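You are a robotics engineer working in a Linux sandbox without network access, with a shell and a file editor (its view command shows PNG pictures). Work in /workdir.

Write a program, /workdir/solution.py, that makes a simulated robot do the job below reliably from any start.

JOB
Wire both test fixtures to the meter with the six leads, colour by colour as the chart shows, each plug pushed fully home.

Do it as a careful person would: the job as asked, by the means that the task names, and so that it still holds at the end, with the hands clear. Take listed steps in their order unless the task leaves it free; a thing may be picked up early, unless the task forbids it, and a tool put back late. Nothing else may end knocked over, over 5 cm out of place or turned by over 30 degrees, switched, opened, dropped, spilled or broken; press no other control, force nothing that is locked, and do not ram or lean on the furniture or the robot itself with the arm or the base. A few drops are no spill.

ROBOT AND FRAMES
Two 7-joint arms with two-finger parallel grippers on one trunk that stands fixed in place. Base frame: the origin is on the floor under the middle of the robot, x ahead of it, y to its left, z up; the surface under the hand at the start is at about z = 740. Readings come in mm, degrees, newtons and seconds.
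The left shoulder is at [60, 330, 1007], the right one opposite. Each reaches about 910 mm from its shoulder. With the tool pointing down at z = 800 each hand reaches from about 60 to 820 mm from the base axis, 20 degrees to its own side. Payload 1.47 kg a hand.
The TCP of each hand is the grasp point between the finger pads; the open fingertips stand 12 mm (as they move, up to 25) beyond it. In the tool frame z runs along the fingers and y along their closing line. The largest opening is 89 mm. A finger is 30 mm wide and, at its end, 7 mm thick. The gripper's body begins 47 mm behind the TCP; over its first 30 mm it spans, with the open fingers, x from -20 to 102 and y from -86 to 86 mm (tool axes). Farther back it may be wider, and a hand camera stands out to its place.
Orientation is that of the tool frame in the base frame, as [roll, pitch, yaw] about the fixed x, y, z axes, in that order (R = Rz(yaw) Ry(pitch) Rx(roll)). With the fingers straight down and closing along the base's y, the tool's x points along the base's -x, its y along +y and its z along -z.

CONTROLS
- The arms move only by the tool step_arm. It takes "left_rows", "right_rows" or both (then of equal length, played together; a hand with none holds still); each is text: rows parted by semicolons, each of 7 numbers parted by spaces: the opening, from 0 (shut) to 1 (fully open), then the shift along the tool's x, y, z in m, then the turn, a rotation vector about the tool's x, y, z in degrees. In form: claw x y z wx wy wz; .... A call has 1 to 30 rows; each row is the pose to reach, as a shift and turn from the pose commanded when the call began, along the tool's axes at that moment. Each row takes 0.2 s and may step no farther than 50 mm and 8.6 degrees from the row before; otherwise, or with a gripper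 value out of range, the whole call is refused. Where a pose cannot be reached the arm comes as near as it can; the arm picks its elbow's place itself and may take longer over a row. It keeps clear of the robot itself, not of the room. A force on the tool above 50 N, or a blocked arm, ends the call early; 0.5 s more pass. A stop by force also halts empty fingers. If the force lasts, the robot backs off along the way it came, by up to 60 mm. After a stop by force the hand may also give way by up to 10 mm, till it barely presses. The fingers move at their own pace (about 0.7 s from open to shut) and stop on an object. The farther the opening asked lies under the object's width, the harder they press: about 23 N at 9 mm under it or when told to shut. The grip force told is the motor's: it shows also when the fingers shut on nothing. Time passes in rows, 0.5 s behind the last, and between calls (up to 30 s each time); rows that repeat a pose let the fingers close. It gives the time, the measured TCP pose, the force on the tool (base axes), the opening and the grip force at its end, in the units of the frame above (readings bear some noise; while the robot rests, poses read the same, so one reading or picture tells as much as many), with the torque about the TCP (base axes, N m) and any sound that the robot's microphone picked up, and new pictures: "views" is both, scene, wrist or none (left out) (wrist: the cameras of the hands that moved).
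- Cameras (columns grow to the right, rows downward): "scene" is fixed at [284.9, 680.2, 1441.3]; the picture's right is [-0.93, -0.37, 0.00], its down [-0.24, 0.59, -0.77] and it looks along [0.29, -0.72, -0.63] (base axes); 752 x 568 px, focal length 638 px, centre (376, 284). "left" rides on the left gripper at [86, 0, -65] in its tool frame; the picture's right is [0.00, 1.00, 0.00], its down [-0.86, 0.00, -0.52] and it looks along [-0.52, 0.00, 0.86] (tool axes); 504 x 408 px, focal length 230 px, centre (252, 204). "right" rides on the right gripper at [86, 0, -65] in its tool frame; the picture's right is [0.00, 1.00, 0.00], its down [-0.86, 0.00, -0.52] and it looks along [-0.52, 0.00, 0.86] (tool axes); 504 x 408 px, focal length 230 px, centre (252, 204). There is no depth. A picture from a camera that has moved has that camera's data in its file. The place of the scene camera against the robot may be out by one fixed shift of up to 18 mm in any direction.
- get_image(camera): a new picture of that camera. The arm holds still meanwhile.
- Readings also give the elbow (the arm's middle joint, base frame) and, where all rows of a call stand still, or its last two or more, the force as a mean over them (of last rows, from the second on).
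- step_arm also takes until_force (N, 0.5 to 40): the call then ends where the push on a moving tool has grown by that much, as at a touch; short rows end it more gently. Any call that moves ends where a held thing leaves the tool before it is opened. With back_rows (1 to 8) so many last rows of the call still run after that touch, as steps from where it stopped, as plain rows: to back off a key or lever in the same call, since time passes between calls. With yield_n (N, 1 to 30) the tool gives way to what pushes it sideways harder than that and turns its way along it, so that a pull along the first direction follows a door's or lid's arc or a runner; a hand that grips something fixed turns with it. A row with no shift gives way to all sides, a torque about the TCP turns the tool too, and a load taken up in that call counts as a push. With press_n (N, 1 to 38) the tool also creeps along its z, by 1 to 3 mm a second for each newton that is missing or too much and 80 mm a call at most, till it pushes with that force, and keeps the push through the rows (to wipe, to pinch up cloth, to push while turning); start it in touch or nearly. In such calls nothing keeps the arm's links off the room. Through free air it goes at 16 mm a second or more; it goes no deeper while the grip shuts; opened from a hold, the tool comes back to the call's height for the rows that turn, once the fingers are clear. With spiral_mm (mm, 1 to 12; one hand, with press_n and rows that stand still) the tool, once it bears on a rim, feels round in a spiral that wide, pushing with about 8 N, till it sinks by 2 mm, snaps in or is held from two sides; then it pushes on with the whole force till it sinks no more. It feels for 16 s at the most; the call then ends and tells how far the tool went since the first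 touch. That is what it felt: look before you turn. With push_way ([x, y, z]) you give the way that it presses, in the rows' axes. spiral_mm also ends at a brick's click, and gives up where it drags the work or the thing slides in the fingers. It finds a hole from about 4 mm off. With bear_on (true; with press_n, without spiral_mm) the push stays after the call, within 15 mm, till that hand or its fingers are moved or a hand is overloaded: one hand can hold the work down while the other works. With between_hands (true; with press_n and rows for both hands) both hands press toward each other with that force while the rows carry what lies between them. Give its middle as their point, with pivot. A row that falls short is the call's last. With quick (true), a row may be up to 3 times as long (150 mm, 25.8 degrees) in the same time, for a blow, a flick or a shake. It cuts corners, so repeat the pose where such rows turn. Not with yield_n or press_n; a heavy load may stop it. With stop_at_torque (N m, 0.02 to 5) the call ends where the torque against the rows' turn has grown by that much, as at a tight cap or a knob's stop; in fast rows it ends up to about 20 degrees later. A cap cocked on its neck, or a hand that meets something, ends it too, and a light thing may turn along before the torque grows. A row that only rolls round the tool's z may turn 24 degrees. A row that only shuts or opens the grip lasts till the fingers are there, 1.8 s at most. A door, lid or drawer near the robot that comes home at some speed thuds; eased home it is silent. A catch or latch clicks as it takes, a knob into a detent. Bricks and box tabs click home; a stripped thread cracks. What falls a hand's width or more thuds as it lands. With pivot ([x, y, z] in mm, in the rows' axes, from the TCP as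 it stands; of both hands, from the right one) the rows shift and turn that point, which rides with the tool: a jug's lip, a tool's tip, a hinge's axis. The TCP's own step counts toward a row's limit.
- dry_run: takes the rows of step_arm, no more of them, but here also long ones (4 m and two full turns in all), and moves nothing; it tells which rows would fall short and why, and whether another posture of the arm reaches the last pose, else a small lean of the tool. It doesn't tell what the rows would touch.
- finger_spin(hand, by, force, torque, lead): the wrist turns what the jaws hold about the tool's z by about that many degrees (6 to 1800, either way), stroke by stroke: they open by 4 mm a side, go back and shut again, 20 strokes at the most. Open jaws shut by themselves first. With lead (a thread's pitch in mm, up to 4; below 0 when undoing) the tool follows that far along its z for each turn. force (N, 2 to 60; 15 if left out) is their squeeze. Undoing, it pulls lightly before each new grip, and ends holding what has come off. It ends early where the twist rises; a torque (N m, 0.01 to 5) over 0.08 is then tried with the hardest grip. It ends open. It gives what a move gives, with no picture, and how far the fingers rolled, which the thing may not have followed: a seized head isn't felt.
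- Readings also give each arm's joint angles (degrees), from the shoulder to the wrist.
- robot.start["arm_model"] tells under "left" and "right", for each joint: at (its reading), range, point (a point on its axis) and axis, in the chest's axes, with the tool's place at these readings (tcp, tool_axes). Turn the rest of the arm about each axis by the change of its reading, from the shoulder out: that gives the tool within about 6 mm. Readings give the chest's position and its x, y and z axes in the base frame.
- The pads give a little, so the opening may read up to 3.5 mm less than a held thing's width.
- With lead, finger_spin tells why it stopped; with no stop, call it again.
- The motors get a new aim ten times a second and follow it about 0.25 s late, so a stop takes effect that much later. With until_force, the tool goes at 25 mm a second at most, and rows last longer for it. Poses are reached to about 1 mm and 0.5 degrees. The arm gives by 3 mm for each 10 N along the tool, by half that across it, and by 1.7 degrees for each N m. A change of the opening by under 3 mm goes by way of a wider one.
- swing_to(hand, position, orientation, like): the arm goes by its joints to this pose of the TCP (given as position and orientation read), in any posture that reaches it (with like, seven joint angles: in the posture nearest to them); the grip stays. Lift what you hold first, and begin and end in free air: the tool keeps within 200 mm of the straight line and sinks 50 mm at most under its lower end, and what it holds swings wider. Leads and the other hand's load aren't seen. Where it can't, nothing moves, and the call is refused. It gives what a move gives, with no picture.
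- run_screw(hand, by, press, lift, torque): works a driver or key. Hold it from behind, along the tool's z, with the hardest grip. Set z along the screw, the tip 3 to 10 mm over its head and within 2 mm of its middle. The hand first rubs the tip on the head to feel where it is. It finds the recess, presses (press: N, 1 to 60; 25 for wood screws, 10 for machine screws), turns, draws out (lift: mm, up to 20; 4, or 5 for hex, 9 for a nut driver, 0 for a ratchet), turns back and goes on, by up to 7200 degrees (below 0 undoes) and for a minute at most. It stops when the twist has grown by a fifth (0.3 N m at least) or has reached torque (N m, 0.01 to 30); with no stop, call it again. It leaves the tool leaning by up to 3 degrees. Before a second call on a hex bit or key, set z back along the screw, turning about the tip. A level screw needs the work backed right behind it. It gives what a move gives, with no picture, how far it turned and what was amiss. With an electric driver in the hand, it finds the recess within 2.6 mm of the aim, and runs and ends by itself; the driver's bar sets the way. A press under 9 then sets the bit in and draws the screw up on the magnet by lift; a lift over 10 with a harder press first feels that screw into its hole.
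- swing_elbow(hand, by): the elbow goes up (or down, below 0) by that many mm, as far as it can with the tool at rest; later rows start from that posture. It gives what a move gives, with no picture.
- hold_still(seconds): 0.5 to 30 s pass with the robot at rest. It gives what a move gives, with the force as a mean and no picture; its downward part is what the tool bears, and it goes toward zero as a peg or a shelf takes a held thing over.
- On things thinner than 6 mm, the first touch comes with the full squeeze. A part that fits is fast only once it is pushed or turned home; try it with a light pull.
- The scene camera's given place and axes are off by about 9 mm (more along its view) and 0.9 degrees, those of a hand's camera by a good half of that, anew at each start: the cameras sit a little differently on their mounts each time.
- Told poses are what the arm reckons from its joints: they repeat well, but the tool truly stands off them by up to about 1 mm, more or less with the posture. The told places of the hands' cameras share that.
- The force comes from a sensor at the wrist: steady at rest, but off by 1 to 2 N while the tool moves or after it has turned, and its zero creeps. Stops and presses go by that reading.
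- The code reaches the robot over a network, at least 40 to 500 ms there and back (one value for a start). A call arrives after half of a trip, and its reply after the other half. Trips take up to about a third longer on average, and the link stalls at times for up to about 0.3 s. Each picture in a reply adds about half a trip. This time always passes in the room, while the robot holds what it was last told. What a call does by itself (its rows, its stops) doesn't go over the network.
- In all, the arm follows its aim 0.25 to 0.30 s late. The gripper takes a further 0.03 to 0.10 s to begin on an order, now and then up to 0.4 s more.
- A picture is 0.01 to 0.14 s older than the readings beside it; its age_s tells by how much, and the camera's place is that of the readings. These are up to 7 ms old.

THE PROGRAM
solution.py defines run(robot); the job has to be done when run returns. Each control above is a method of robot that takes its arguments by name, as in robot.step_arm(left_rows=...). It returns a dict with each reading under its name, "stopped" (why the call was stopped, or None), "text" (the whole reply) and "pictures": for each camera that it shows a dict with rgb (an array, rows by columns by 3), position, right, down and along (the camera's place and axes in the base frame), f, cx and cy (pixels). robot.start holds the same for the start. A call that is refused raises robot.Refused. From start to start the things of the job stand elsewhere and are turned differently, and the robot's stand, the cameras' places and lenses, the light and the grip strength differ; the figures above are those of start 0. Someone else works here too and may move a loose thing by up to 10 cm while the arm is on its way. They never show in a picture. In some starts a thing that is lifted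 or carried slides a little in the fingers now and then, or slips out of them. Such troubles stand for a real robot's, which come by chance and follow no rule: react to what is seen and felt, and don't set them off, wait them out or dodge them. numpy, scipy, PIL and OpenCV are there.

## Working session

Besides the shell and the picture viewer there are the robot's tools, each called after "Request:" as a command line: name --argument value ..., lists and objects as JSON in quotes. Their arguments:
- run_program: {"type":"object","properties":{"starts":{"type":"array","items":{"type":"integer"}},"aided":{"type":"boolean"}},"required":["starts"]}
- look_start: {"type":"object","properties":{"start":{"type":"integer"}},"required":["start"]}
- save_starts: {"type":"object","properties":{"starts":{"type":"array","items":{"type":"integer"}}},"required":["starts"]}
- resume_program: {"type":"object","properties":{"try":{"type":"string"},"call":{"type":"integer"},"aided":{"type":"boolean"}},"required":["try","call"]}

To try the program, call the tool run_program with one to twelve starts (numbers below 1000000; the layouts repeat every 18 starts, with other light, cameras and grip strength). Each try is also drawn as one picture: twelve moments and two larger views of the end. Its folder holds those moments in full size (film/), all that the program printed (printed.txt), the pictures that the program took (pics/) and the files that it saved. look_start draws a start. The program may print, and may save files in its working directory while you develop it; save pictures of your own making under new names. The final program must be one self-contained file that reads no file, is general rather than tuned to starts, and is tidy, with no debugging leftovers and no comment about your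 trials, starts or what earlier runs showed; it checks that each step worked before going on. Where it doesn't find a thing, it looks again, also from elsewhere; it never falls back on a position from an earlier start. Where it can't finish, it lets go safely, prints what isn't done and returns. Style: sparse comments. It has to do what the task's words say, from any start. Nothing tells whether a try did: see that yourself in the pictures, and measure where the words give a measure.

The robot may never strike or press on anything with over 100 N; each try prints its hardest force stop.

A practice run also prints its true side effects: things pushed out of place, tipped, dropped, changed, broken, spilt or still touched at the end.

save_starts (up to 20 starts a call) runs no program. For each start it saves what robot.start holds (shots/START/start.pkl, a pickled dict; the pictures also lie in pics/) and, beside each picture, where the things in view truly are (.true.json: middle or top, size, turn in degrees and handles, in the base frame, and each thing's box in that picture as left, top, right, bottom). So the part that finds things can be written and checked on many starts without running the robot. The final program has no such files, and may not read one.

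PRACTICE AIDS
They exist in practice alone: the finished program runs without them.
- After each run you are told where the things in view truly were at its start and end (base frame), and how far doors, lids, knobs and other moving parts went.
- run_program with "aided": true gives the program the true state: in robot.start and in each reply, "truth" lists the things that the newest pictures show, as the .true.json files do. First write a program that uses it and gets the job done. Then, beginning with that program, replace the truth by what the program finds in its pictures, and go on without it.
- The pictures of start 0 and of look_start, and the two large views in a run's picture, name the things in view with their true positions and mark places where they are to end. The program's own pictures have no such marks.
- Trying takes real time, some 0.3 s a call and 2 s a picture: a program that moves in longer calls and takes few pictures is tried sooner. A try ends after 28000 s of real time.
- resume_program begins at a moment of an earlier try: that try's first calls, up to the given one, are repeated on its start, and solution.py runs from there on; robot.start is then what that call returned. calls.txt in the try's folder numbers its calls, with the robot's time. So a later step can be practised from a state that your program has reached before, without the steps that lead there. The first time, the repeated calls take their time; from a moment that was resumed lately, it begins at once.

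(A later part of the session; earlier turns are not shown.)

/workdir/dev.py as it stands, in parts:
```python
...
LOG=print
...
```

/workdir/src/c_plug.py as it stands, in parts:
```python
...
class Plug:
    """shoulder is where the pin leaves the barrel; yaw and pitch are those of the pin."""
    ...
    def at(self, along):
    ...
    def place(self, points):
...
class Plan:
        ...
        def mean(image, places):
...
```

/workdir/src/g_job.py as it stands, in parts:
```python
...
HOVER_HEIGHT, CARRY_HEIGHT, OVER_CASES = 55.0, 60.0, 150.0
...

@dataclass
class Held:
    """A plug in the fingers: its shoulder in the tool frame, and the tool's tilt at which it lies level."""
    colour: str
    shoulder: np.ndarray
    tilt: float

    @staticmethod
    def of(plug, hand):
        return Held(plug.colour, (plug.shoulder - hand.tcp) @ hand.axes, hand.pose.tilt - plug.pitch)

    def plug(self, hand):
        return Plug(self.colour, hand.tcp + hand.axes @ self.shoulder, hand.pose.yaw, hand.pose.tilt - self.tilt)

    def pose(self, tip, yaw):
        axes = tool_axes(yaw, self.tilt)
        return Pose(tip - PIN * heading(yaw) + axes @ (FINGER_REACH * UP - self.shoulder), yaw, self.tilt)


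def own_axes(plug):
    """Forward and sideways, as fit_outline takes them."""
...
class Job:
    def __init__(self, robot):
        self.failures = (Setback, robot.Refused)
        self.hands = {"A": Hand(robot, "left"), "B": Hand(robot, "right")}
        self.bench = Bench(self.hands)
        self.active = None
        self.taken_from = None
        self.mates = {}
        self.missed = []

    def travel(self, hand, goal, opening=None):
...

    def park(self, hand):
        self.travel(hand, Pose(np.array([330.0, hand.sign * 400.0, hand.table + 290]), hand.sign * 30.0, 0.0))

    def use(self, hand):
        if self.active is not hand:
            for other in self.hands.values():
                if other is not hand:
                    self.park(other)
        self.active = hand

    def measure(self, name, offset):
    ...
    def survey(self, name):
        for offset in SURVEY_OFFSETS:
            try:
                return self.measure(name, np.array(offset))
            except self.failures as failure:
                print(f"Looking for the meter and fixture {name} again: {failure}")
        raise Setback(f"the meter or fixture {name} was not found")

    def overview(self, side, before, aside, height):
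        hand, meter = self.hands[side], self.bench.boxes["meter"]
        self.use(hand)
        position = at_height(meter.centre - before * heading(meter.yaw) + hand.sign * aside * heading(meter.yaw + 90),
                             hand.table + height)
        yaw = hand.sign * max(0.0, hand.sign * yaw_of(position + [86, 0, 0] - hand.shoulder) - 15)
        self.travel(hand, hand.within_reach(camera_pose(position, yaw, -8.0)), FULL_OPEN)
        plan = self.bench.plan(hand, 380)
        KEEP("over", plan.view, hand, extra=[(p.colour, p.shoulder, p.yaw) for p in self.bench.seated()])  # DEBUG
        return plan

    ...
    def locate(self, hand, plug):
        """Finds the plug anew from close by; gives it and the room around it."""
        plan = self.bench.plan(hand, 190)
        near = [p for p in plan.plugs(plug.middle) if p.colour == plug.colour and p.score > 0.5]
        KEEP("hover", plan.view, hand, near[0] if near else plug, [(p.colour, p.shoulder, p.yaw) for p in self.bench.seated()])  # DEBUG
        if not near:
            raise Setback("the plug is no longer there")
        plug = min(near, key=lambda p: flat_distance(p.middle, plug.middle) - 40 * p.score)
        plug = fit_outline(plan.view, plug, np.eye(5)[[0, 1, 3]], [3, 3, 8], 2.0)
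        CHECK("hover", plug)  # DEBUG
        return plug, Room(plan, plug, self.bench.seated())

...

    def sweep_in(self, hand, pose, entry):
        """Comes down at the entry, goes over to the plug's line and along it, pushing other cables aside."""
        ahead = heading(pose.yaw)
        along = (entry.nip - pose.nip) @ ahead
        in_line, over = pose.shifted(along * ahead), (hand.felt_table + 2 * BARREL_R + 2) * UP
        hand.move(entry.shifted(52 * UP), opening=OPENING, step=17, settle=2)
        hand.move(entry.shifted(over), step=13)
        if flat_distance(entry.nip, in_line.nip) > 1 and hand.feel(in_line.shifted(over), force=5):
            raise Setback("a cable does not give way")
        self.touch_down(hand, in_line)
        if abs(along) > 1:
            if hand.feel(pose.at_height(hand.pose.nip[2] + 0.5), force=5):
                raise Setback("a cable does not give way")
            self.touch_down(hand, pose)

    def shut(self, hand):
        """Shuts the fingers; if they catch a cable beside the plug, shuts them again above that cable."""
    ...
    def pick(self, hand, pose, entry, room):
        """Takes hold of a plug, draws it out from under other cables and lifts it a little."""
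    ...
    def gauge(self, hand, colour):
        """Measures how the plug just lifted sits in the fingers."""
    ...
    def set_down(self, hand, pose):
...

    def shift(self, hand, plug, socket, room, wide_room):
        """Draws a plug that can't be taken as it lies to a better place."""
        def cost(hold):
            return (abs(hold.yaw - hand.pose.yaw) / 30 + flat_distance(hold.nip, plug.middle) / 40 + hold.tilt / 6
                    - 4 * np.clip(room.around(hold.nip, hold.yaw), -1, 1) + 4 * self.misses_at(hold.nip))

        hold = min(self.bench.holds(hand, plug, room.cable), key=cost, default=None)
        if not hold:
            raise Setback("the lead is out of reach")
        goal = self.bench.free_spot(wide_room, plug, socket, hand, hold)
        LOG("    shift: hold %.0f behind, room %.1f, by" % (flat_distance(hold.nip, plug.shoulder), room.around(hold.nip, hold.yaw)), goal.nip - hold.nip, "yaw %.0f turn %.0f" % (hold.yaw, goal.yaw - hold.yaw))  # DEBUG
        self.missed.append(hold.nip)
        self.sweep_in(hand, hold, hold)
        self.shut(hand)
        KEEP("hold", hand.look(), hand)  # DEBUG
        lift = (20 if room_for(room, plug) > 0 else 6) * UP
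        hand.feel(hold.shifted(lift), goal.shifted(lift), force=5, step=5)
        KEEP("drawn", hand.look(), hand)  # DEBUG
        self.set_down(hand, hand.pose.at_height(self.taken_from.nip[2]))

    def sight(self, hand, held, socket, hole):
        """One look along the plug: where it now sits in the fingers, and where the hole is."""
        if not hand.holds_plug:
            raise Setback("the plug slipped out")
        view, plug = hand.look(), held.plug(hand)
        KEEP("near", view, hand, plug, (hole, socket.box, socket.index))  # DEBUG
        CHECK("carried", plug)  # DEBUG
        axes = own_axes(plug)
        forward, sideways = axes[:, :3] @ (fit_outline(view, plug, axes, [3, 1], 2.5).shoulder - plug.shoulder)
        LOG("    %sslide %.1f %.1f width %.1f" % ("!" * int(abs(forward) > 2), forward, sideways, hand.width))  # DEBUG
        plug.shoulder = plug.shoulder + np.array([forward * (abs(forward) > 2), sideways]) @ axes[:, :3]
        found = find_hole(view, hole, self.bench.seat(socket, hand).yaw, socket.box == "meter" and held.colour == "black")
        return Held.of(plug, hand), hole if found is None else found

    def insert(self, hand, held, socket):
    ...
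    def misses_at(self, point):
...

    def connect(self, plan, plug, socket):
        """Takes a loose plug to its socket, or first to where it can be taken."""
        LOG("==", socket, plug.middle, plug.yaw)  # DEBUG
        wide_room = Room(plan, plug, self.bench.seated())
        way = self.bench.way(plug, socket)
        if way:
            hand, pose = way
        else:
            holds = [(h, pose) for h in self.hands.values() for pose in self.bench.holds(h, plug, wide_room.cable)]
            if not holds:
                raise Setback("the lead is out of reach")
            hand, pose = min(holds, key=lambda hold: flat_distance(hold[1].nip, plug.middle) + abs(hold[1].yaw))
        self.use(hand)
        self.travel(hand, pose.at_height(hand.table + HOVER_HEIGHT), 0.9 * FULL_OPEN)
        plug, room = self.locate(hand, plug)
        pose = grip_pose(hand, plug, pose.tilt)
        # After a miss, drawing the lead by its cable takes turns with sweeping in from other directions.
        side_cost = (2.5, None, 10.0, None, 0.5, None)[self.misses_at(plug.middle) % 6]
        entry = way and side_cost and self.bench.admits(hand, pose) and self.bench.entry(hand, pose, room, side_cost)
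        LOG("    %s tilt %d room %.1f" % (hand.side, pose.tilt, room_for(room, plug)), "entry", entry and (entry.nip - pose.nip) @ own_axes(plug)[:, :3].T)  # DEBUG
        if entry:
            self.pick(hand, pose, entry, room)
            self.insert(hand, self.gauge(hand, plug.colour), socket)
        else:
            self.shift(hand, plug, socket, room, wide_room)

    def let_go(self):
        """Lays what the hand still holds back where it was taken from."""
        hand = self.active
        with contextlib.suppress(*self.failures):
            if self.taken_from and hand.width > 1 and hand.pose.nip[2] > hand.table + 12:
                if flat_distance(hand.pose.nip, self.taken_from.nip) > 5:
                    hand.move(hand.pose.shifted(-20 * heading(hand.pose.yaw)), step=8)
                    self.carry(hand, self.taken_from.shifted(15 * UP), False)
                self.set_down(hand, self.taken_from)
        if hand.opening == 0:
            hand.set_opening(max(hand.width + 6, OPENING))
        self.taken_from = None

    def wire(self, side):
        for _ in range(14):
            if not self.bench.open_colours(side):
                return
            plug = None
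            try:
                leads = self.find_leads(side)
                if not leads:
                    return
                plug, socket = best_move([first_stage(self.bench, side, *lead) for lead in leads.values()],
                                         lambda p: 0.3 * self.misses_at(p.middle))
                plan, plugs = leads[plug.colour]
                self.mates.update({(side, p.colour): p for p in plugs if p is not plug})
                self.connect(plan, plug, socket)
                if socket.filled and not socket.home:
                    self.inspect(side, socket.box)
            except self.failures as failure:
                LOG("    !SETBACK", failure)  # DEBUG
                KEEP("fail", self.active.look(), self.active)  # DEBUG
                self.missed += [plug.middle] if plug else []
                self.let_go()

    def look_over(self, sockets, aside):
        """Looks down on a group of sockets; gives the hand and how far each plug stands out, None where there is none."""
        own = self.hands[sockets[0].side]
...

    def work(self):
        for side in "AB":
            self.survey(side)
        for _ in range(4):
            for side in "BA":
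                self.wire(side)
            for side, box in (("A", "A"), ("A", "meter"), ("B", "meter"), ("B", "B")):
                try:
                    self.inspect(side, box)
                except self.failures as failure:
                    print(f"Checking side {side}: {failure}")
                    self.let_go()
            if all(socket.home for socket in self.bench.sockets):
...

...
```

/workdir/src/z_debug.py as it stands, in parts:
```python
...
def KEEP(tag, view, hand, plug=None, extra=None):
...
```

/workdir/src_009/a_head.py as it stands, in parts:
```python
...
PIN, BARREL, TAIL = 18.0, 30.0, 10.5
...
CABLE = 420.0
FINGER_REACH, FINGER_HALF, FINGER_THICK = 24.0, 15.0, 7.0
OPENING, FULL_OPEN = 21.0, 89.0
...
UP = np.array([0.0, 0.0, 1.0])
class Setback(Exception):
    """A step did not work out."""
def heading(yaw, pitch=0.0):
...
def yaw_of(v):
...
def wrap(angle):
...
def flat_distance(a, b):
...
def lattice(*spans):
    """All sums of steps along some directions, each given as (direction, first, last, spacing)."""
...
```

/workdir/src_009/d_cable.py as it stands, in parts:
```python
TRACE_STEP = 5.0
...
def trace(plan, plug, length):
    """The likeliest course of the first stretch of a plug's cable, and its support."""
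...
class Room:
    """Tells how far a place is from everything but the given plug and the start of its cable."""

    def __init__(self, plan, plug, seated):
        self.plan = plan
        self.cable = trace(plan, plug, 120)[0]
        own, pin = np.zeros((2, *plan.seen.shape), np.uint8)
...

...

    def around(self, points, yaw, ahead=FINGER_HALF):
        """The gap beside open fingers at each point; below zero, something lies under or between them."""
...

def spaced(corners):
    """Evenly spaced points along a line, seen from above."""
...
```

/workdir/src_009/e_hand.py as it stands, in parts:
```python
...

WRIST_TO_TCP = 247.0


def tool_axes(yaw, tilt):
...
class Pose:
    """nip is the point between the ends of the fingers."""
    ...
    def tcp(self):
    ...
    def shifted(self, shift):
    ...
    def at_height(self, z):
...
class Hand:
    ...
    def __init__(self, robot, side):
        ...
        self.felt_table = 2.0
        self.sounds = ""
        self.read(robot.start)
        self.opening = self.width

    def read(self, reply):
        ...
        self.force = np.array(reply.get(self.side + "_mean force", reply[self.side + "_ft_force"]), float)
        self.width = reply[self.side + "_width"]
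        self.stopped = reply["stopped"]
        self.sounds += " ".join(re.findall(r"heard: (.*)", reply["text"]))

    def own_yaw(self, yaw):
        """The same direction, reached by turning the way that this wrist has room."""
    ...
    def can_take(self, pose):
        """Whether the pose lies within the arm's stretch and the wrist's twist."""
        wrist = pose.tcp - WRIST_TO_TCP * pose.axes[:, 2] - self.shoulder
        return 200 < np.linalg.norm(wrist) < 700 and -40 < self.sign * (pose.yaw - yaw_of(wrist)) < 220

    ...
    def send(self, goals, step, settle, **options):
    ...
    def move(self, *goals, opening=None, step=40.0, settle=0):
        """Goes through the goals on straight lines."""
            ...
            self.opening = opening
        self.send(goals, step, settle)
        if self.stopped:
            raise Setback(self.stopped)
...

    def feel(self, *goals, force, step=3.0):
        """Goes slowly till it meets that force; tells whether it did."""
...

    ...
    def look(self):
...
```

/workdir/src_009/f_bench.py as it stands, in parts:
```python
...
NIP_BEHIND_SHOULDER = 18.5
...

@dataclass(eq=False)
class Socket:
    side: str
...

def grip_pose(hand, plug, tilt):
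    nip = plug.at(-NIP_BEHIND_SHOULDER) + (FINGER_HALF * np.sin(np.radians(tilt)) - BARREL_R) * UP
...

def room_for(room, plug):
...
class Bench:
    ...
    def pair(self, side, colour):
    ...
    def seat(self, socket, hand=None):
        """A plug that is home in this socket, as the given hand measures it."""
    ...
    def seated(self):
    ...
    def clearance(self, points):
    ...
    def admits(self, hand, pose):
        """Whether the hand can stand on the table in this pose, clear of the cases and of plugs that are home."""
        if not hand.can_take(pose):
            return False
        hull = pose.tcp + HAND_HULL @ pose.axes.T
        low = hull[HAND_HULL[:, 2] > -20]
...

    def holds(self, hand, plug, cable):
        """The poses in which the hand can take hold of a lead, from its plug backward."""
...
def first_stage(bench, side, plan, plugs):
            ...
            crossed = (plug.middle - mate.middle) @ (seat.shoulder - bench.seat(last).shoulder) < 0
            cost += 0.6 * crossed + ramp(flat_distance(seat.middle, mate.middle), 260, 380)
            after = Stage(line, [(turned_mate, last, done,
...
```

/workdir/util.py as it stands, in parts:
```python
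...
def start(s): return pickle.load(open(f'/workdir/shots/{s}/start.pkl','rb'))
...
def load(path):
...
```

View /workdir/tmp/a.png

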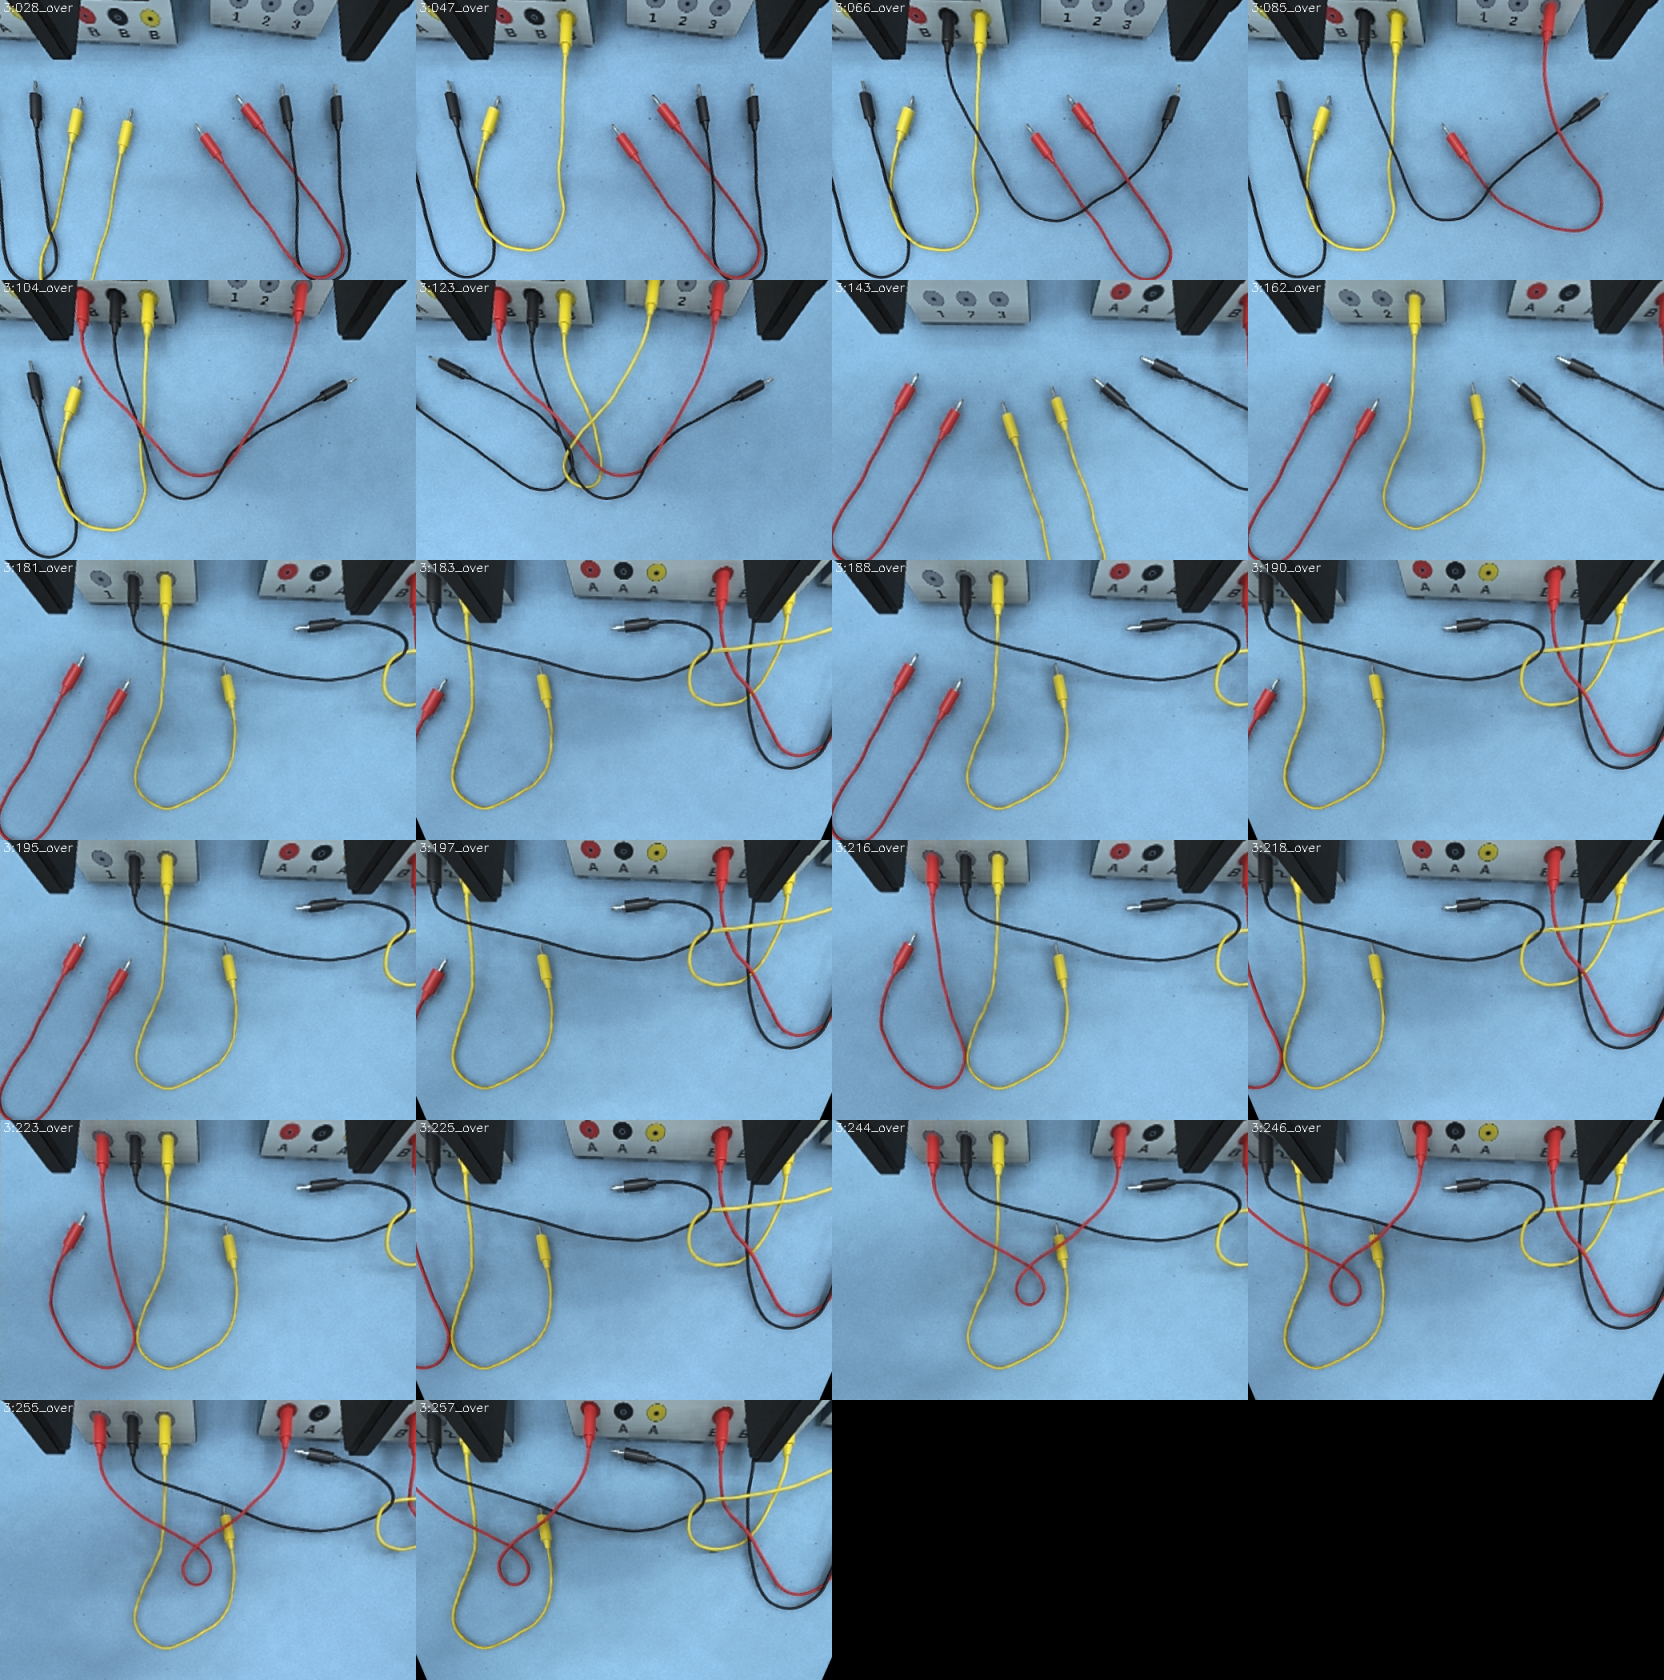

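```bash
cd /workdir && ls runs/012_start5; cat runs/012_start5/printed.txt | cut -c1-150 | head -70; python3 - <<'E'
import pickle
s=pickle.load(open('shots/0/start.pkl','rb'))
print(s['arm_model']['left']['range'])
import glob
for k in range(18):
    s=pickle.load(open(f'shots/{k}/start.pkl','rb'))
    print(k,[round(x) for x in s['left_position']],[round(x) for x in s['left_joint angles']],[round(x) for x in s['right_joint angles']],s['chest position'])
E
```

```text
calls.txt
film
film.png
joints.txt
log.txt
pics
printed.txt
solution.py
[[-175.0, 175.0], [-116.0, 118.0], [-175.0, 175.0], [-3.0, 181.0], [-175.0, 175.0], [-95.0, 178.0], [-175.0, 175.0]]
0 [359, 157, 1102] [61, -28, -23, 119, -10, 87, -139] [79, -33, -45, 120, -23, 86, -139] [-0.1, 0.0, 1007.0]
1 [386, 68, 1062] [37, -12, 2, 114, 0, 78, -142] [73, -45, -41, 125, -27, 91, -139] [0.0, 0.1, 1007.0]
2 [365, 140, 1090] [61, -25, -23, 119, -10, 85, -139] [64, -26, -24, 113, -10, 91, -138] [-0.1, 0.1, 1007.0]
3 [350, 175, 1112] [62, -32, -24, 119, -12, 90, -138] [53, -10, -23, 116, -4, 73, -149] [0.1, 0.1, 1006.9]
4 [415, 206, 1077] [85, -35, -48, 117, -25, 88, -136] [44, -8, -14, 112, -2, 76, -150] [0.0, -0.2, 1006.9]
5 [369, 133, 1133] [54, -21, -16, 110, -6, 91, -142] [64, -38, -25, 121, -15, 95, -138] [0.1, 0.0, 1006.9]
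6 [388, 49, 1064] [34, -9, 6, 111, 1, 78, -140] [93, -41, -54, 108, -32, 97, -138] [0.0, -0.0, 1007.0]
7 [440, 145, 1056] [63, -14, -33, 114, -8, 77, -148] [65, -42, -25, 120, -17, 100, -137] [-0.2, -0.0, 1007.1]
8 [462, 24, 1097] [26, 6, 12, 89, -1, 86, -142] [-67, -14, 40, 105, 9, 86, 151] [-0.1, -0.1, 1007.2]
9 [376, 109, 1097] [40, -18, -4, 114, -1, 84, -144] [96, -40, -56, 113, -32, 92, -133] [-0.0, -0.0, 1007.0]
10 [364, 146, 1085] [61, -26, -23, 120, -10, 84, -138] [58, -27, -21, 120, -9, 85, -140] [-0.0, -0.0, 1007.1]
11 [318, 40, 1139] [40, -16, 6, 105, 2, 91, -133] [75, -49, -38, 118, -28, 102, -138] [-0.1, 0.1, 1007.0]
12 [439, 148, 1046] [63, -14, -33, 116, -8, 76, -147] [90, -46, -50, 114, -34, 98, -136] [0.1, -0.1, 1006.9]
13 [337, 200, 1137] [68, -37, -27, 117, -16, 97, -136] [53, -19, -15, 115, -5, 83, -140] [0.0, -0.2, 1007.0]
14 [413, 209, 1052] [38, -22, -16, 124, -6, 77, -156] [84, -26, -50, 118, -20, 80, -139] [-0.2, 0.1, 1006.9]
15 [362, 149, 1128] [60, -25, -22, 113, -9, 91, -140] [84, -26, -49, 116, -20, 82, -139] [0.0, -0.0, 1007.0]
16 [455, 82, 1049] [28, -3, 4, 106, 0, 76, -148] [76, -39, -43, 123, -26, 88, -139] [0.0, 0.1, 1006.9]
17 [319, 35, 1136] [44, -15, 4, 105, 1, 90, -132] [-60, -28, 44, 116, 19, 85, 158] [-0.0, -0.0, 1007.1]
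```

```bash
cd /workdir && cut -c1-170 runs/012_start5/log.txt | head -60; awk 'NR%6==0' runs/011_start7/joints.txt | head -50
```

```text
[0 0] [53.7, -21.3, -16.2, 109.8, -5.9, 90.6, -141.5]
[1 4] swing left [-122.   51.  135.  128.  -34.   93. -127.] [-18.9, 524.1, 1219.0] [-0.3  0.4  0. ] None
[1 4] [63.6, -38.2, -24.8, 120.7, -15.1, 94.7, -137.6]
[2 10] swing right [-122.   51.  134.  128.  -34.   93. -127.] [-18.1, -523.9, 1219.1] [-0.1 -0.4  0.2] None
[3 12] over [ -92.   35.  117.  125.  -27.   82. -142.]
[4 13] swing right [ -90.   38.  116.  124.  -29.   83. -140.] [107.9, -493.0, 1251.0] [ 0.2 -0.2  0.2] None
[5 15] 400 -400 0 err 1 0 [-118   48  102  153  -64   54 -134] [   8 -540 1212]
[7 18]     !move right [ 400. -400.  800.] 43 6 err 2.1 -6.8 [ 0.2  0.5 -0.2] None [-103.3, 117.8, 106.0, 149.0, -92.5, 115.4, -175.7]
[7 18] 400 -400 55 err 2 -7 [-103  118  106  149  -92  115 -176] [  48 -600  883]
[8 19]     !move right [ 400. -400.  800.] 58 6 err 1.7 -21.8 [ 0.1  0.3 -0.3] None [-103.6, 116.8, 105.7, 149.0, -92.1, 114.7, -175.6]
[8 19] 400 -400 70 err 2 -22 [-104  117  106  149  -92  115 -176] [  46 -602  888]
[9 20]     !move right [ 400. -400.  800.] 73 6 err 1.7 -36.8 [ 0.   0.5 -0.4] None [-103.6, 116.8, 105.7, 149.0, -92.1, 114.7, -175.6]
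[9 20] 400 -400 85 err 2 -37 [-104  117  106  149  -92  115 -176] [  46 -602  888]
[10 22] 400 -400 0 err 0 0 [-106   98  103  151  -88  100 -125] [  29 -625  978]
[11 24] over [ -66.   77.  119.  120.  -55.  110. -115.]
[12 26] swing right [ -73.   65.  116.  122.  -48.  101. -122.] [180.0, -560.0, 1153.2] [-0.  -0.2  0.4] None
[13 27] 400 -200 0 err 0 -0 [ -75   75   99  148  -79   78 -127] [ 182 -588 1092]
[15 31]     !move right [ 400. -200.  800.] 76 6 err 0.6 -7.4 [ 0.2  0.9 -0.2] None [-70.6, 108.7, 103.9, 146.0, -90.0, 106.8, -175.5]
[15 31] 400 -200 55 err 1 -7 [ -71  109  104  146  -90  107 -176] [ 202 -579  925]
[16 32]     !move right [ 400. -200.  800.] 91 6 err 0.6 -22.4 [ 0.3  0.6 -0.1] None [-70.5, 108.6, 103.9, 145.9, -90.0, 106.9, -175.4]
[16 32] 400 -200 70 err 1 -22 [ -70  109  104  146  -90  107 -175] [ 202 -579  926]
[17 33]     !move right [ 400. -200.  800.] 106 6 err 0.6 -37.4 [ 0.1  0.7 -0.1] None [-70.5, 108.6, 103.9, 145.9, -90.0, 106.9, -175.4]
[17 33] 400 -200 85 err 1 -37 [ -70  109  104  146  -90  107 -175] [ 202 -579  926]
[18 35] 400 -200 0 err 1 -0 [ -71   94  102  147  -87   96 -125] [ 202 -591  998]
[19 37] over [ -65.   80.  120.  120.  -57.  113. -114.]
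[20 38] swing right [ -73.   65.  116.  122.  -48.  101. -122.] [181.0, -560.0, 1152.9] [ 0.1 -0.6  0. ] None
[21 40] 520 -330 0 err 1 -0 [ -80   76   94  129  -81   80 -130] [ 162 -599 1083]
[23 43]     !move right [ 520. -330.  800.] 55 6 err 0.9 -11.0 [ 0.   0.5 -0.3] None [-77.3, 100.2, 102.7, 127.4, -91.4, 100.1, -175.3]
[23 43] 520 -330 55 err 1 -11 [ -77  100  103  127  -91  100 -175] [ 174 -602  966]
[24 44]     !move right [ 520. -330.  800.] 70 6 err 0.7 -26.1 [ 0.1  0.5 -0.2] None [-77.3, 100.1, 102.7, 127.3, -91.4, 100.2, -175.2]
[24 44] 520 -330 70 err 1 -26 [ -77  100  103  127  -91  100 -175] [ 174 -602  967]
[25 45]     !move right [ 520. -330.  800.] 85 6 err 0.7 -41.1 [ 0.1  0.4 -0.3] None [-77.3, 100.1, 102.7, 127.3, -91.4, 100.2, -175.2]
[25 45] 520 -330 85 err 1 -41 [ -77  100  103  127  -91  100 -175] [ 174 -602  967]
[26 47] 520 -330 0 err 1 -0 [ -77   95  101  129  -91   97 -129] [ 175 -604  993]
[27 49] over [ -64.   80.  120.  120.  -57.  113. -114.]
[28 50] swing right [ -73.   65.  116.  122.  -48.  101. -122.] [180.9, -560.1, 1153.1] [-0.2 -0.2  0.3] None
[29 53] 640 -400 0 err 1 -0 [ -66   76   88  101  -81   80 -138] [ 223 -570 1075]
[30 55]     !move right [ 640. -400.  800.] 33 6 err 0.7 -4.7 [ 0.2  0.5 -0.4] None [-66.8, 85.8, 94.5, 99.6, -85.6, 87.4, -175.3]
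[31 56]     !move right [ 640. -400.  800.] 48 6 err 1.0 -19.8 [-0.1  0.7 -0.1] None [-66.7, 85.7, 94.4, 99.5, -85.6, 87.5, -175.2]
[31 56] 640 -400 55 err 1 -20 [ -67   86   94  100  -86   88 -175] [ 223 -578 1033]
[32 57]     !move right [ 640. -400.  800.] 63 6 err 0.9 -34.8 [ 0.1  0.6 -0.1] None [-66.8, 85.7, 94.4, 99.6, -85.6, 87.5, -175.2]
[32 57] 640 -400 70 err 1 -35 [ -67   86   94  100  -86   88 -175] [ 223 -578 1033]
[33 58]     !move right [ 640. -400.  800.] 78 6 err 0.9 -49.8 [-0.1  0.4 -0.2] None [-66.8, 85.7, 94.4, 99.6, -85.6, 87.5, -175.2]
[33 58] 640 -400 85 err 1 -50 [ -67   86   94  100  -86   88 -175] [ 223 -578 1033]
[34 60] 640 -400 0 err 1 0 [ -66   83   93  101  -87   87 -138] [ 227 -573 1045]
[35 62] over [ -69.   72.  118.  121.  -52.  106. -118.]
[36 63] swing right [ -73.   65.  116.  122.  -48.  101. -122.] [180.1, -560.0, 1152.9] [-0.3 -0.3  0.1] None
[37 65] 640 -200 0 err 2 0 [ -44   74   85   98  -78   79 -140] [ 299 -490 1084]
[38 67]     !move right [ 640. -200.  800.] 53 6 err 1.6 -5.3 [ 0.   1.  -0.4] None [-45.1, 89.5, 97.2, 97.1, -88.9, 90.8, -175.3]
[39 68]     !move right [ 640. -200.  800.] 68 6 err 0.8 -20.4 [-0.1  0.8  0. ] None [-45.1, 89.4, 97.2, 97.0, -88.9, 90.9, -175.2]
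[39 68] 640 -200 55 err 1 -20 [ -45   89   97   97  -89   91 -175] [ 304 -501 1017]
[40 69]     !move right [ 640. -200.  800.] 83 6 err 0.8 -35.4 [-0.2  0.6  0. ] None [-45.1, 89.4, 97.2, 97.0, -88.9, 90.9, -175.2]
[40 69] 640 -200 70 err 1 -35 [ -45   89   97   97  -89   91 -175] [ 304 -501 1017]
[41 70]     !move right [ 640. -200.  800.] 98 6 err 0.8 -50.4 [-0.2  0.6  0. ] None [-45.1, 89.4, 97.2, 97.0, -88.9, 90.9, -175.2]
[41 70] 640 -200 85 err 1 -50 [ -45   89   97   97  -89   91 -175] [ 304 -501 1017]
[42 72] 640 -200 0 err 1 0 [ -45   88   96   98  -91   91 -139] [ 305 -499 1024]
[43 74] over [ -64.   79.  120.  121.  -57.  113. -114.]
[44 75] swing right [ -73.   65.  116.  122.  -48.  101. -122.] [182.1, -560.2, 1152.1] [-0.  -0.1  0. ] None
[45 78] 560 -50 0 err 1 -0 [ -32   72   85  104  -77   77 -138] [ 326 -432 1095]
[46 80]     !move right [560. -50. 800.] 69 6 err 1.3 -3.6 [ 0.1  0.6 -0.7] None [-32.4, 88.8, 96.8, 102.3, -87.7, 90.0, -175.6]
10 14 l 484 123 847 24 25 | 56 1 -24 138 -39 33 -92 | 1
21 31 r 529 -148 848 -10 6 | 140 -22 -114 122 -32 48 -125 | 1
31 44 r 476 -222 865 9 29 | 176 16 -158 161 6 6 -176 | 151
```

```bash
cd /workdir && cp -r src src_012 && python3 - <<'E'
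import re
def sub(f,a,b):
    s=open(f).read(); assert s.count(a)==1,(f,a,s.count(a)); open(f,'w').write(s.replace(a,b))
def between(f,a,b,new):
    s=open(f).read(); i=s.index(a); j=s.index(b,i); open(f,'w').write(s[:i]+new+s[j:])

h='src/e_hand.py'
sub(h,"WRIST_TO_TCP = 247.0\n","WRIST_TO_TCP = 247.0\nELBOW_OUT = [-120, 35, 110, 130, -30, 90, -130]\n")
sub(h,'''        self.sounds = ""
        self.read(robot.start)''','''        self.sounds = ""
        self.unreached = []
        self.read(robot.start)''')
sub(h,'''        self.width = reply[self.side + "_width"]
''','''        self.width = reply[self.side + "_width"]
        self.elbow_height = reply[self.side + "_elbow"][2] - self.shoulder[2]
''')
sub(h,"-40 < self.sign","-33 < self.sign")
between(h,"        self.send(goals, step, settle)\n","    def feel(",'''        goal = goals[-1]
        for course_left in (goals, [goal]):
            self.send(course_left, step, settle)
            if self.stopped:
                raise Setback(self.stopped)
            if np.linalg.norm(self.pose.nip - goal.nip) < 6 and abs(wrap(self.pose.yaw - goal.yaw)) < 4:
                return
        self.unreached.append(goal)
        raise Setback("the arm fell short")

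    def swing(self, pose):
        """Goes to a pose in free air with the elbow outward, where no joint runs into its stop."""
        angles = Rotation.from_matrix(pose.axes).as_euler("xyz", degrees=True)
        self.read(self.robot.swing_to(hand=self.side, position=pose.tcp.tolist(), orientation=angles.tolist(),
                                      like=ELBOW_OUT))

    def raise_elbow(self):
        if self.elbow_height < 150:
            self.read(self.robot.swing_elbow(hand=self.side, by=round(220 - self.elbow_height)))

''')
sub(h,"course_left in","route in"); sub(h,"self.send(course_left,","self.send(route,")

d='src/d_cable.py'
sub(d,'''    def __init__(self, plan, plug, seated):
        self.plan = plan
        self.cable = trace(plan, plug, 120)[0]''','''    def __init__(self, plan, plug, seated, length):
        self.plan = plan
        self.cable = trace(plan, plug, length)[0]''')
sub(d,'''def spaced(corners):''','''def trail(chain, shifts):
    """Where the points of a chain end up when its first one is drawn by each of the shifts."""
    lengths = np.linalg.norm(np.diff(chain, axis=0), axis=1)
    points = np.repeat(chain[:, None], len(shifts), axis=1)
    for _ in range(20):
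        points[0] += shifts / 20
        for k, length in enumerate(lengths):
            span = points[k] - points[k + 1]
            points[k + 1] += span * (1 - length / np.maximum(np.linalg.norm(span, axis=1, keepdims=True), length))
    return points


def spaced(corners):''')

f='src/f_bench.py'
sub(f,'''        if not hand.can_take(pose):
            return False
''','''        if not hand.can_take(pose) or any(flat_distance(pose.nip, other.nip) < 30 and abs(pose.yaw - other.yaw) < 10
                                          for other in hand.unreached):
            return False
''')
between(f,"    def holds(self","@dataclass(eq=False)\nclass Stage",'''    def holds(self, plug, cable):
        """The ways to take hold of a lead, from its plug backward."""
        line = spaced([plug.at(-NIP_BEHIND_SHOULDER + 2 * TRACE_STEP), *cable])
        for hand, k in itertools.product(self.hands.values(), (2, 3, *range(11, len(line) - 2))):
            middle, along = line[k - 2:k + 3].mean(axis=0), yaw_of(line[k - 2] - line[k + 2])
            for skew, turn, tilt in itertools.product((0, -30, 30) if k > 10 else (0,), (0, 180), (1, 6, 14)):
                pose = Pose(at_height(middle, hand.table + FINGER_HALF * np.sin(np.radians(tilt))),
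                            hand.own_yaw(along + turn + skew), tilt)
                if self.admits(hand, pose):
                    yield Hold(hand, pose, skew, line[k:1:-1])
                    break

    def pulls(self, plug, hold):
        """Where a hold can be taken, the nearest first, and how the plug should lie then."""
        shifts = lattice((heading(0), -200, 200, 10), (heading(90), -260, 260, 10))
        shifts = shifts[np.argsort(np.linalg.norm(shifts, axis=1) + np.maximum(shifts @ heading(plug.yaw), 0) * hold.stiff)]
        if hold.stiff:
            for spot in plug.middle + shifts:
                turn = np.clip(wrap(yaw_of(spot - plug.at(-CABLE / 2)) - plug.yaw), -60, 60)
                nip = spot + Rotation.from_euler("z", turn, degrees=True).apply(hold.pose.nip - plug.middle)
                yield Pose(nip, hold.pose.yaw + turn, hold.pose.tilt), Plug.around(plug.colour, spot, plug.yaw + turn)
        else:
            joints = np.linspace(0, len(hold.stretch) - 1, round(hold.length / 50) + 1).astype(int)
            *_, leaders, ends = trail(hold.stretch[joints], shifts[:, :2])
            for shift, leader, end in zip(shifts, leaders, ends):
                yield hold.pose.shifted(shift), Plug.around(plug.colour, at_height(end, plug.middle[2]), yaw_of(end - leader))

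    def free_spot(self, room, plug, socket, hold, margin):
        """Where the hand must bring its hold for the plug to lie free and within reach, or None."""
        anchors = [self.seat(s).at(-BARREL) for s in self.pair(socket.side, socket.colour) if s.filled]
        for goal, moved in self.pulls(plug, hold):
            if (flat_distance(moved.middle, plug.middle) > 45 and room_for(room, moved) >= margin
                    and all(flat_distance(goal.nip, anchor) < CABLE - 50 - hold.length for anchor in anchors)
                    and 50 < self.clearance(moved.middle) and self.clearance(goal.nip) < 280 and self.admits(hold.hand, goal)
                    and all(self.way(Plug.around(plug.colour, moved.middle, moved.yaw + d), socket) for d in (-8, 8))):
                return goal
        return None


''')
sub(f,'''def grip_pose(''','''@dataclass
class Hold:
    """A grip on a lead; stretch is the line from there to the plug."""
    hand: Hand
    pose: Pose
    skew: float
    stretch: np.ndarray

    @property
    def length(self):
        return (len(self.stretch) - 1) * TRACE_STEP

    @property
    def stiff(self):
        return self.length < 80


def grip_pose(''')
sub(f,"cost += 0.6 * crossed","cost += 1.3 * crossed")

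g='src/g_job.py'
between(g,"    def park(self","    def use(",'''    def park(self, hand):
        pose = Pose(np.array([380.0, hand.sign * 400.0, hand.table + 290]), hand.sign * 30.0, 0.0)
        if hand.pose.nip[2] < hand.table + 220:
            with contextlib.suppress(Setback):
                self.travel(hand, pose)
        if hand.pose.nip[2] < hand.table + OVER_CASES:
            raise Setback("the hand did not come clear")
        hand.swing(pose)

''')
sub(g,'''        plan = self.bench.plan(hand, 380)
''','''        hand.raise_elbow()
        plan = self.bench.plan(hand, 380)
''')
sub(g,"return plug, Room(plan, plug, self.bench.seated())","return plug, Room(plan, plug, self.bench.seated(), 120)")
sub(g,"    def sweep_in(self, hand, pose, entry):","    def sweep_in(self, hand, pose, entry, opening=OPENING):")
sub(g,"hand.move(entry.shifted(52 * UP), opening=OPENING,","hand.move(entry.shifted(52 * UP), opening=opening,")
between(g,"    def shift(self","    def sight(",'''    def shift(self, plan, plug, socket):
        """Draws a plug that can't be taken as it lies to a better place."""
        room = Room(plan, plug, self.bench.seated(), 230)

        def cost(hold):
            pose = hold.pose
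            return (hold.length / 40 + abs(pose.yaw) / 120 + pose.tilt / 6 + abs(hold.skew) / 20
                    + (hold.hand is not self.active) + 4 * self.misses_at(pose.nip)
                    - np.interp(room.around(pose.nip, pose.yaw) - abs(hold.skew) / 6, [-1, 2, 7], [0, 7, 9]))

        holds = sorted(self.bench.holds(plug, room.cable), key=cost)
        options = ((hold, self.bench.free_spot(room, plug, socket, hold, margin))
                   for margins in ((10, 3), (-1,)) for hold in holds[:24:3] for margin in margins)
        hold, goal = next((option for option in options if option[1]), (None, None))
        if not hold:
            raise Setback("the lead can't be drawn anywhere")
        hand, pose = hold.hand, hold.pose
        LOG("    shift: %s hold %.0f behind, skew %d tilt %d room %.1f, by" % (hand.side, hold.length, hold.skew, pose.tilt, room.around(pose.nip, pose.yaw)), goal.nip - pose.nip, "yaw %.0f turn %.0f" % (pose.yaw, goal.yaw - pose.yaw))  # DEBUG
        self.missed.append(pose.nip)
        self.use(hand)
        self.travel(hand, pose.at_height(hand.table + HOVER_HEIGHT))
        self.sweep_in(hand, pose, pose, OPENING + abs(hold.skew) / 3)
        self.shut(hand)
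        KEEP("hold", hand.look(), hand)  # DEBUG
        lift = (20 if hold.stiff and room_for(room, plug) > 0 else 8) * UP
        hand.feel(pose.shifted(lift), goal.shifted(lift), force=5, step=5)
        KEEP("drawn", hand.look(), hand)  # DEBUG
        self.set_down(hand, hand.pose.at_height(self.taken_from.nip[2]))

''')
between(g,"    def connect(self","    def let_go(",'''    def connect(self, plan, plug, socket):
        """Takes a loose plug to its socket, or first to where it can be taken."""
        LOG("==", socket, plug.middle, plug.yaw)  # DEBUG
        way = self.bench.way(plug, socket)
        # After a miss, drawing the lead elsewhere takes turns with sweeping in from other directions.
        side_cost = (2.5, None, 10.0, None, 0.5, None)[self.misses_at(plug.middle) % 6]
        if way and side_cost:
            hand, pose = way
            self.use(hand)
            self.travel(hand, pose.at_height(hand.table + HOVER_HEIGHT), 0.9 * FULL_OPEN)
            near, room = self.locate(hand, plug)
            pose = grip_pose(hand, near, pose.tilt)
            entry = self.bench.admits(hand, pose) and self.bench.entry(hand, pose, room, side_cost)
            LOG("    %s tilt %d room %.1f" % (hand.side, pose.tilt, room_for(room, near)), "entry", entry and (entry.nip - pose.nip) @ own_axes(near)[:, :3].T)  # DEBUG
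            if entry:
                self.pick(hand, pose, entry, room)
                return self.insert(hand, self.gauge(hand, plug.colour), socket)
        self.shift(plan, plug, socket)

''')
sub(g,'''                self.missed += [plug.middle] if plug else []
                self.let_go()
''','''                self.missed += [plug.middle] if plug else []
                self.recover()
''')
sub(g,'''    def wire(self, side):''','''    def recover(self):
        with contextlib.suppress(*self.failures):
            self.let_go()
            self.park(self.active)

    def wire(self, side):''')
sub(g,'''                    print(f"Checking side {side}: {failure}")
                    self.let_go()''','''                    print(f"Checking side {side}: {failure}")
                    self.recover()''')
sub(g,'''        self.let_go()
        with contextlib.suppress(*self.failures):
            self.park(self.active)
        left =''','''        self.recover()
        left =''')
sub(g,'''    def work(self):
        for side in "AB":
''','''    def work(self):
        for hand in self.hands.values():
            with contextlib.suppress(*self.failures):
                self.park(hand)
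        for side in "AB":
''')
sub(g,"        self.active = None\n",'        self.active = self.hands["A"]\n')
sub(g,'''                print(f"Looking for the meter and fixture {name} again: {failure}")
''','''                print(f"Looking for the meter and fixture {name} again: {failure}")
                self.recover()
''')
E
./build.sh; cat dev.py
```

```text
1528 solution.py
import glob,time,sys,os
from util import *
for f in sorted(glob.glob('/workdir/src/[a-g]_*.py')): exec(compile(open(f).read(),f,'exec'))
LOG=print
np.set_printoptions(precision=1,suppress=True,linewidth=200)
CAM=np.array([[0,1,0],[-.857,0,-.515],[-.515,0,.857]]).T
def mkview(path,mount=np.zeros(6),width=89):
    c=load(path);R=np.array([c['right'],c['down'],c['along']]).T@CAM.T
    return View(c,mount,c['position']-R@[86,0,-65],R,width)
def draw(view,plugs,k=2):
    im=cv2.resize(view.rgb,None,fx=k,fy=k,interpolation=cv2.INTER_CUBIC).clip(0,255).astype(np.uint8)
    for p in plugs:
        for u in (view.project(p.place(outline(view,p)[0]))+.5)*k-.5: cv2.circle(im,tuple(map(int,u.round())),0 if k<3 else 1,(0,255,0),-1)
        cv2.putText(im,'%s%.2f'%(p.colour[0],p.score),tuple(map(int,view.project(p.at(35))*k)),0,.45,(255,255,255),1)
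    return im
def kept(path):
    d=pickle.load(open(path,'rb'));d['rgb']=cv2.imdecode(d['rgb'],1)
    v=View(d,d['mount'],d['tcp'],d['tool'],d['width']);v.d=d
    v.plug=Plug(*d['plug']) if d['plug'] else None
    v.boxes={n:Box(n,*b) for n,b in d['boxes'].items()};v.name=os.path.basename(path)[1:-4]
    return v
def label(im,t):
    im=np.ascontiguousarray(np.clip(im,0,255).astype(np.uint8));cv2.putText(im,t,(3,14),0,.5,(255,255,255),1);return im
```

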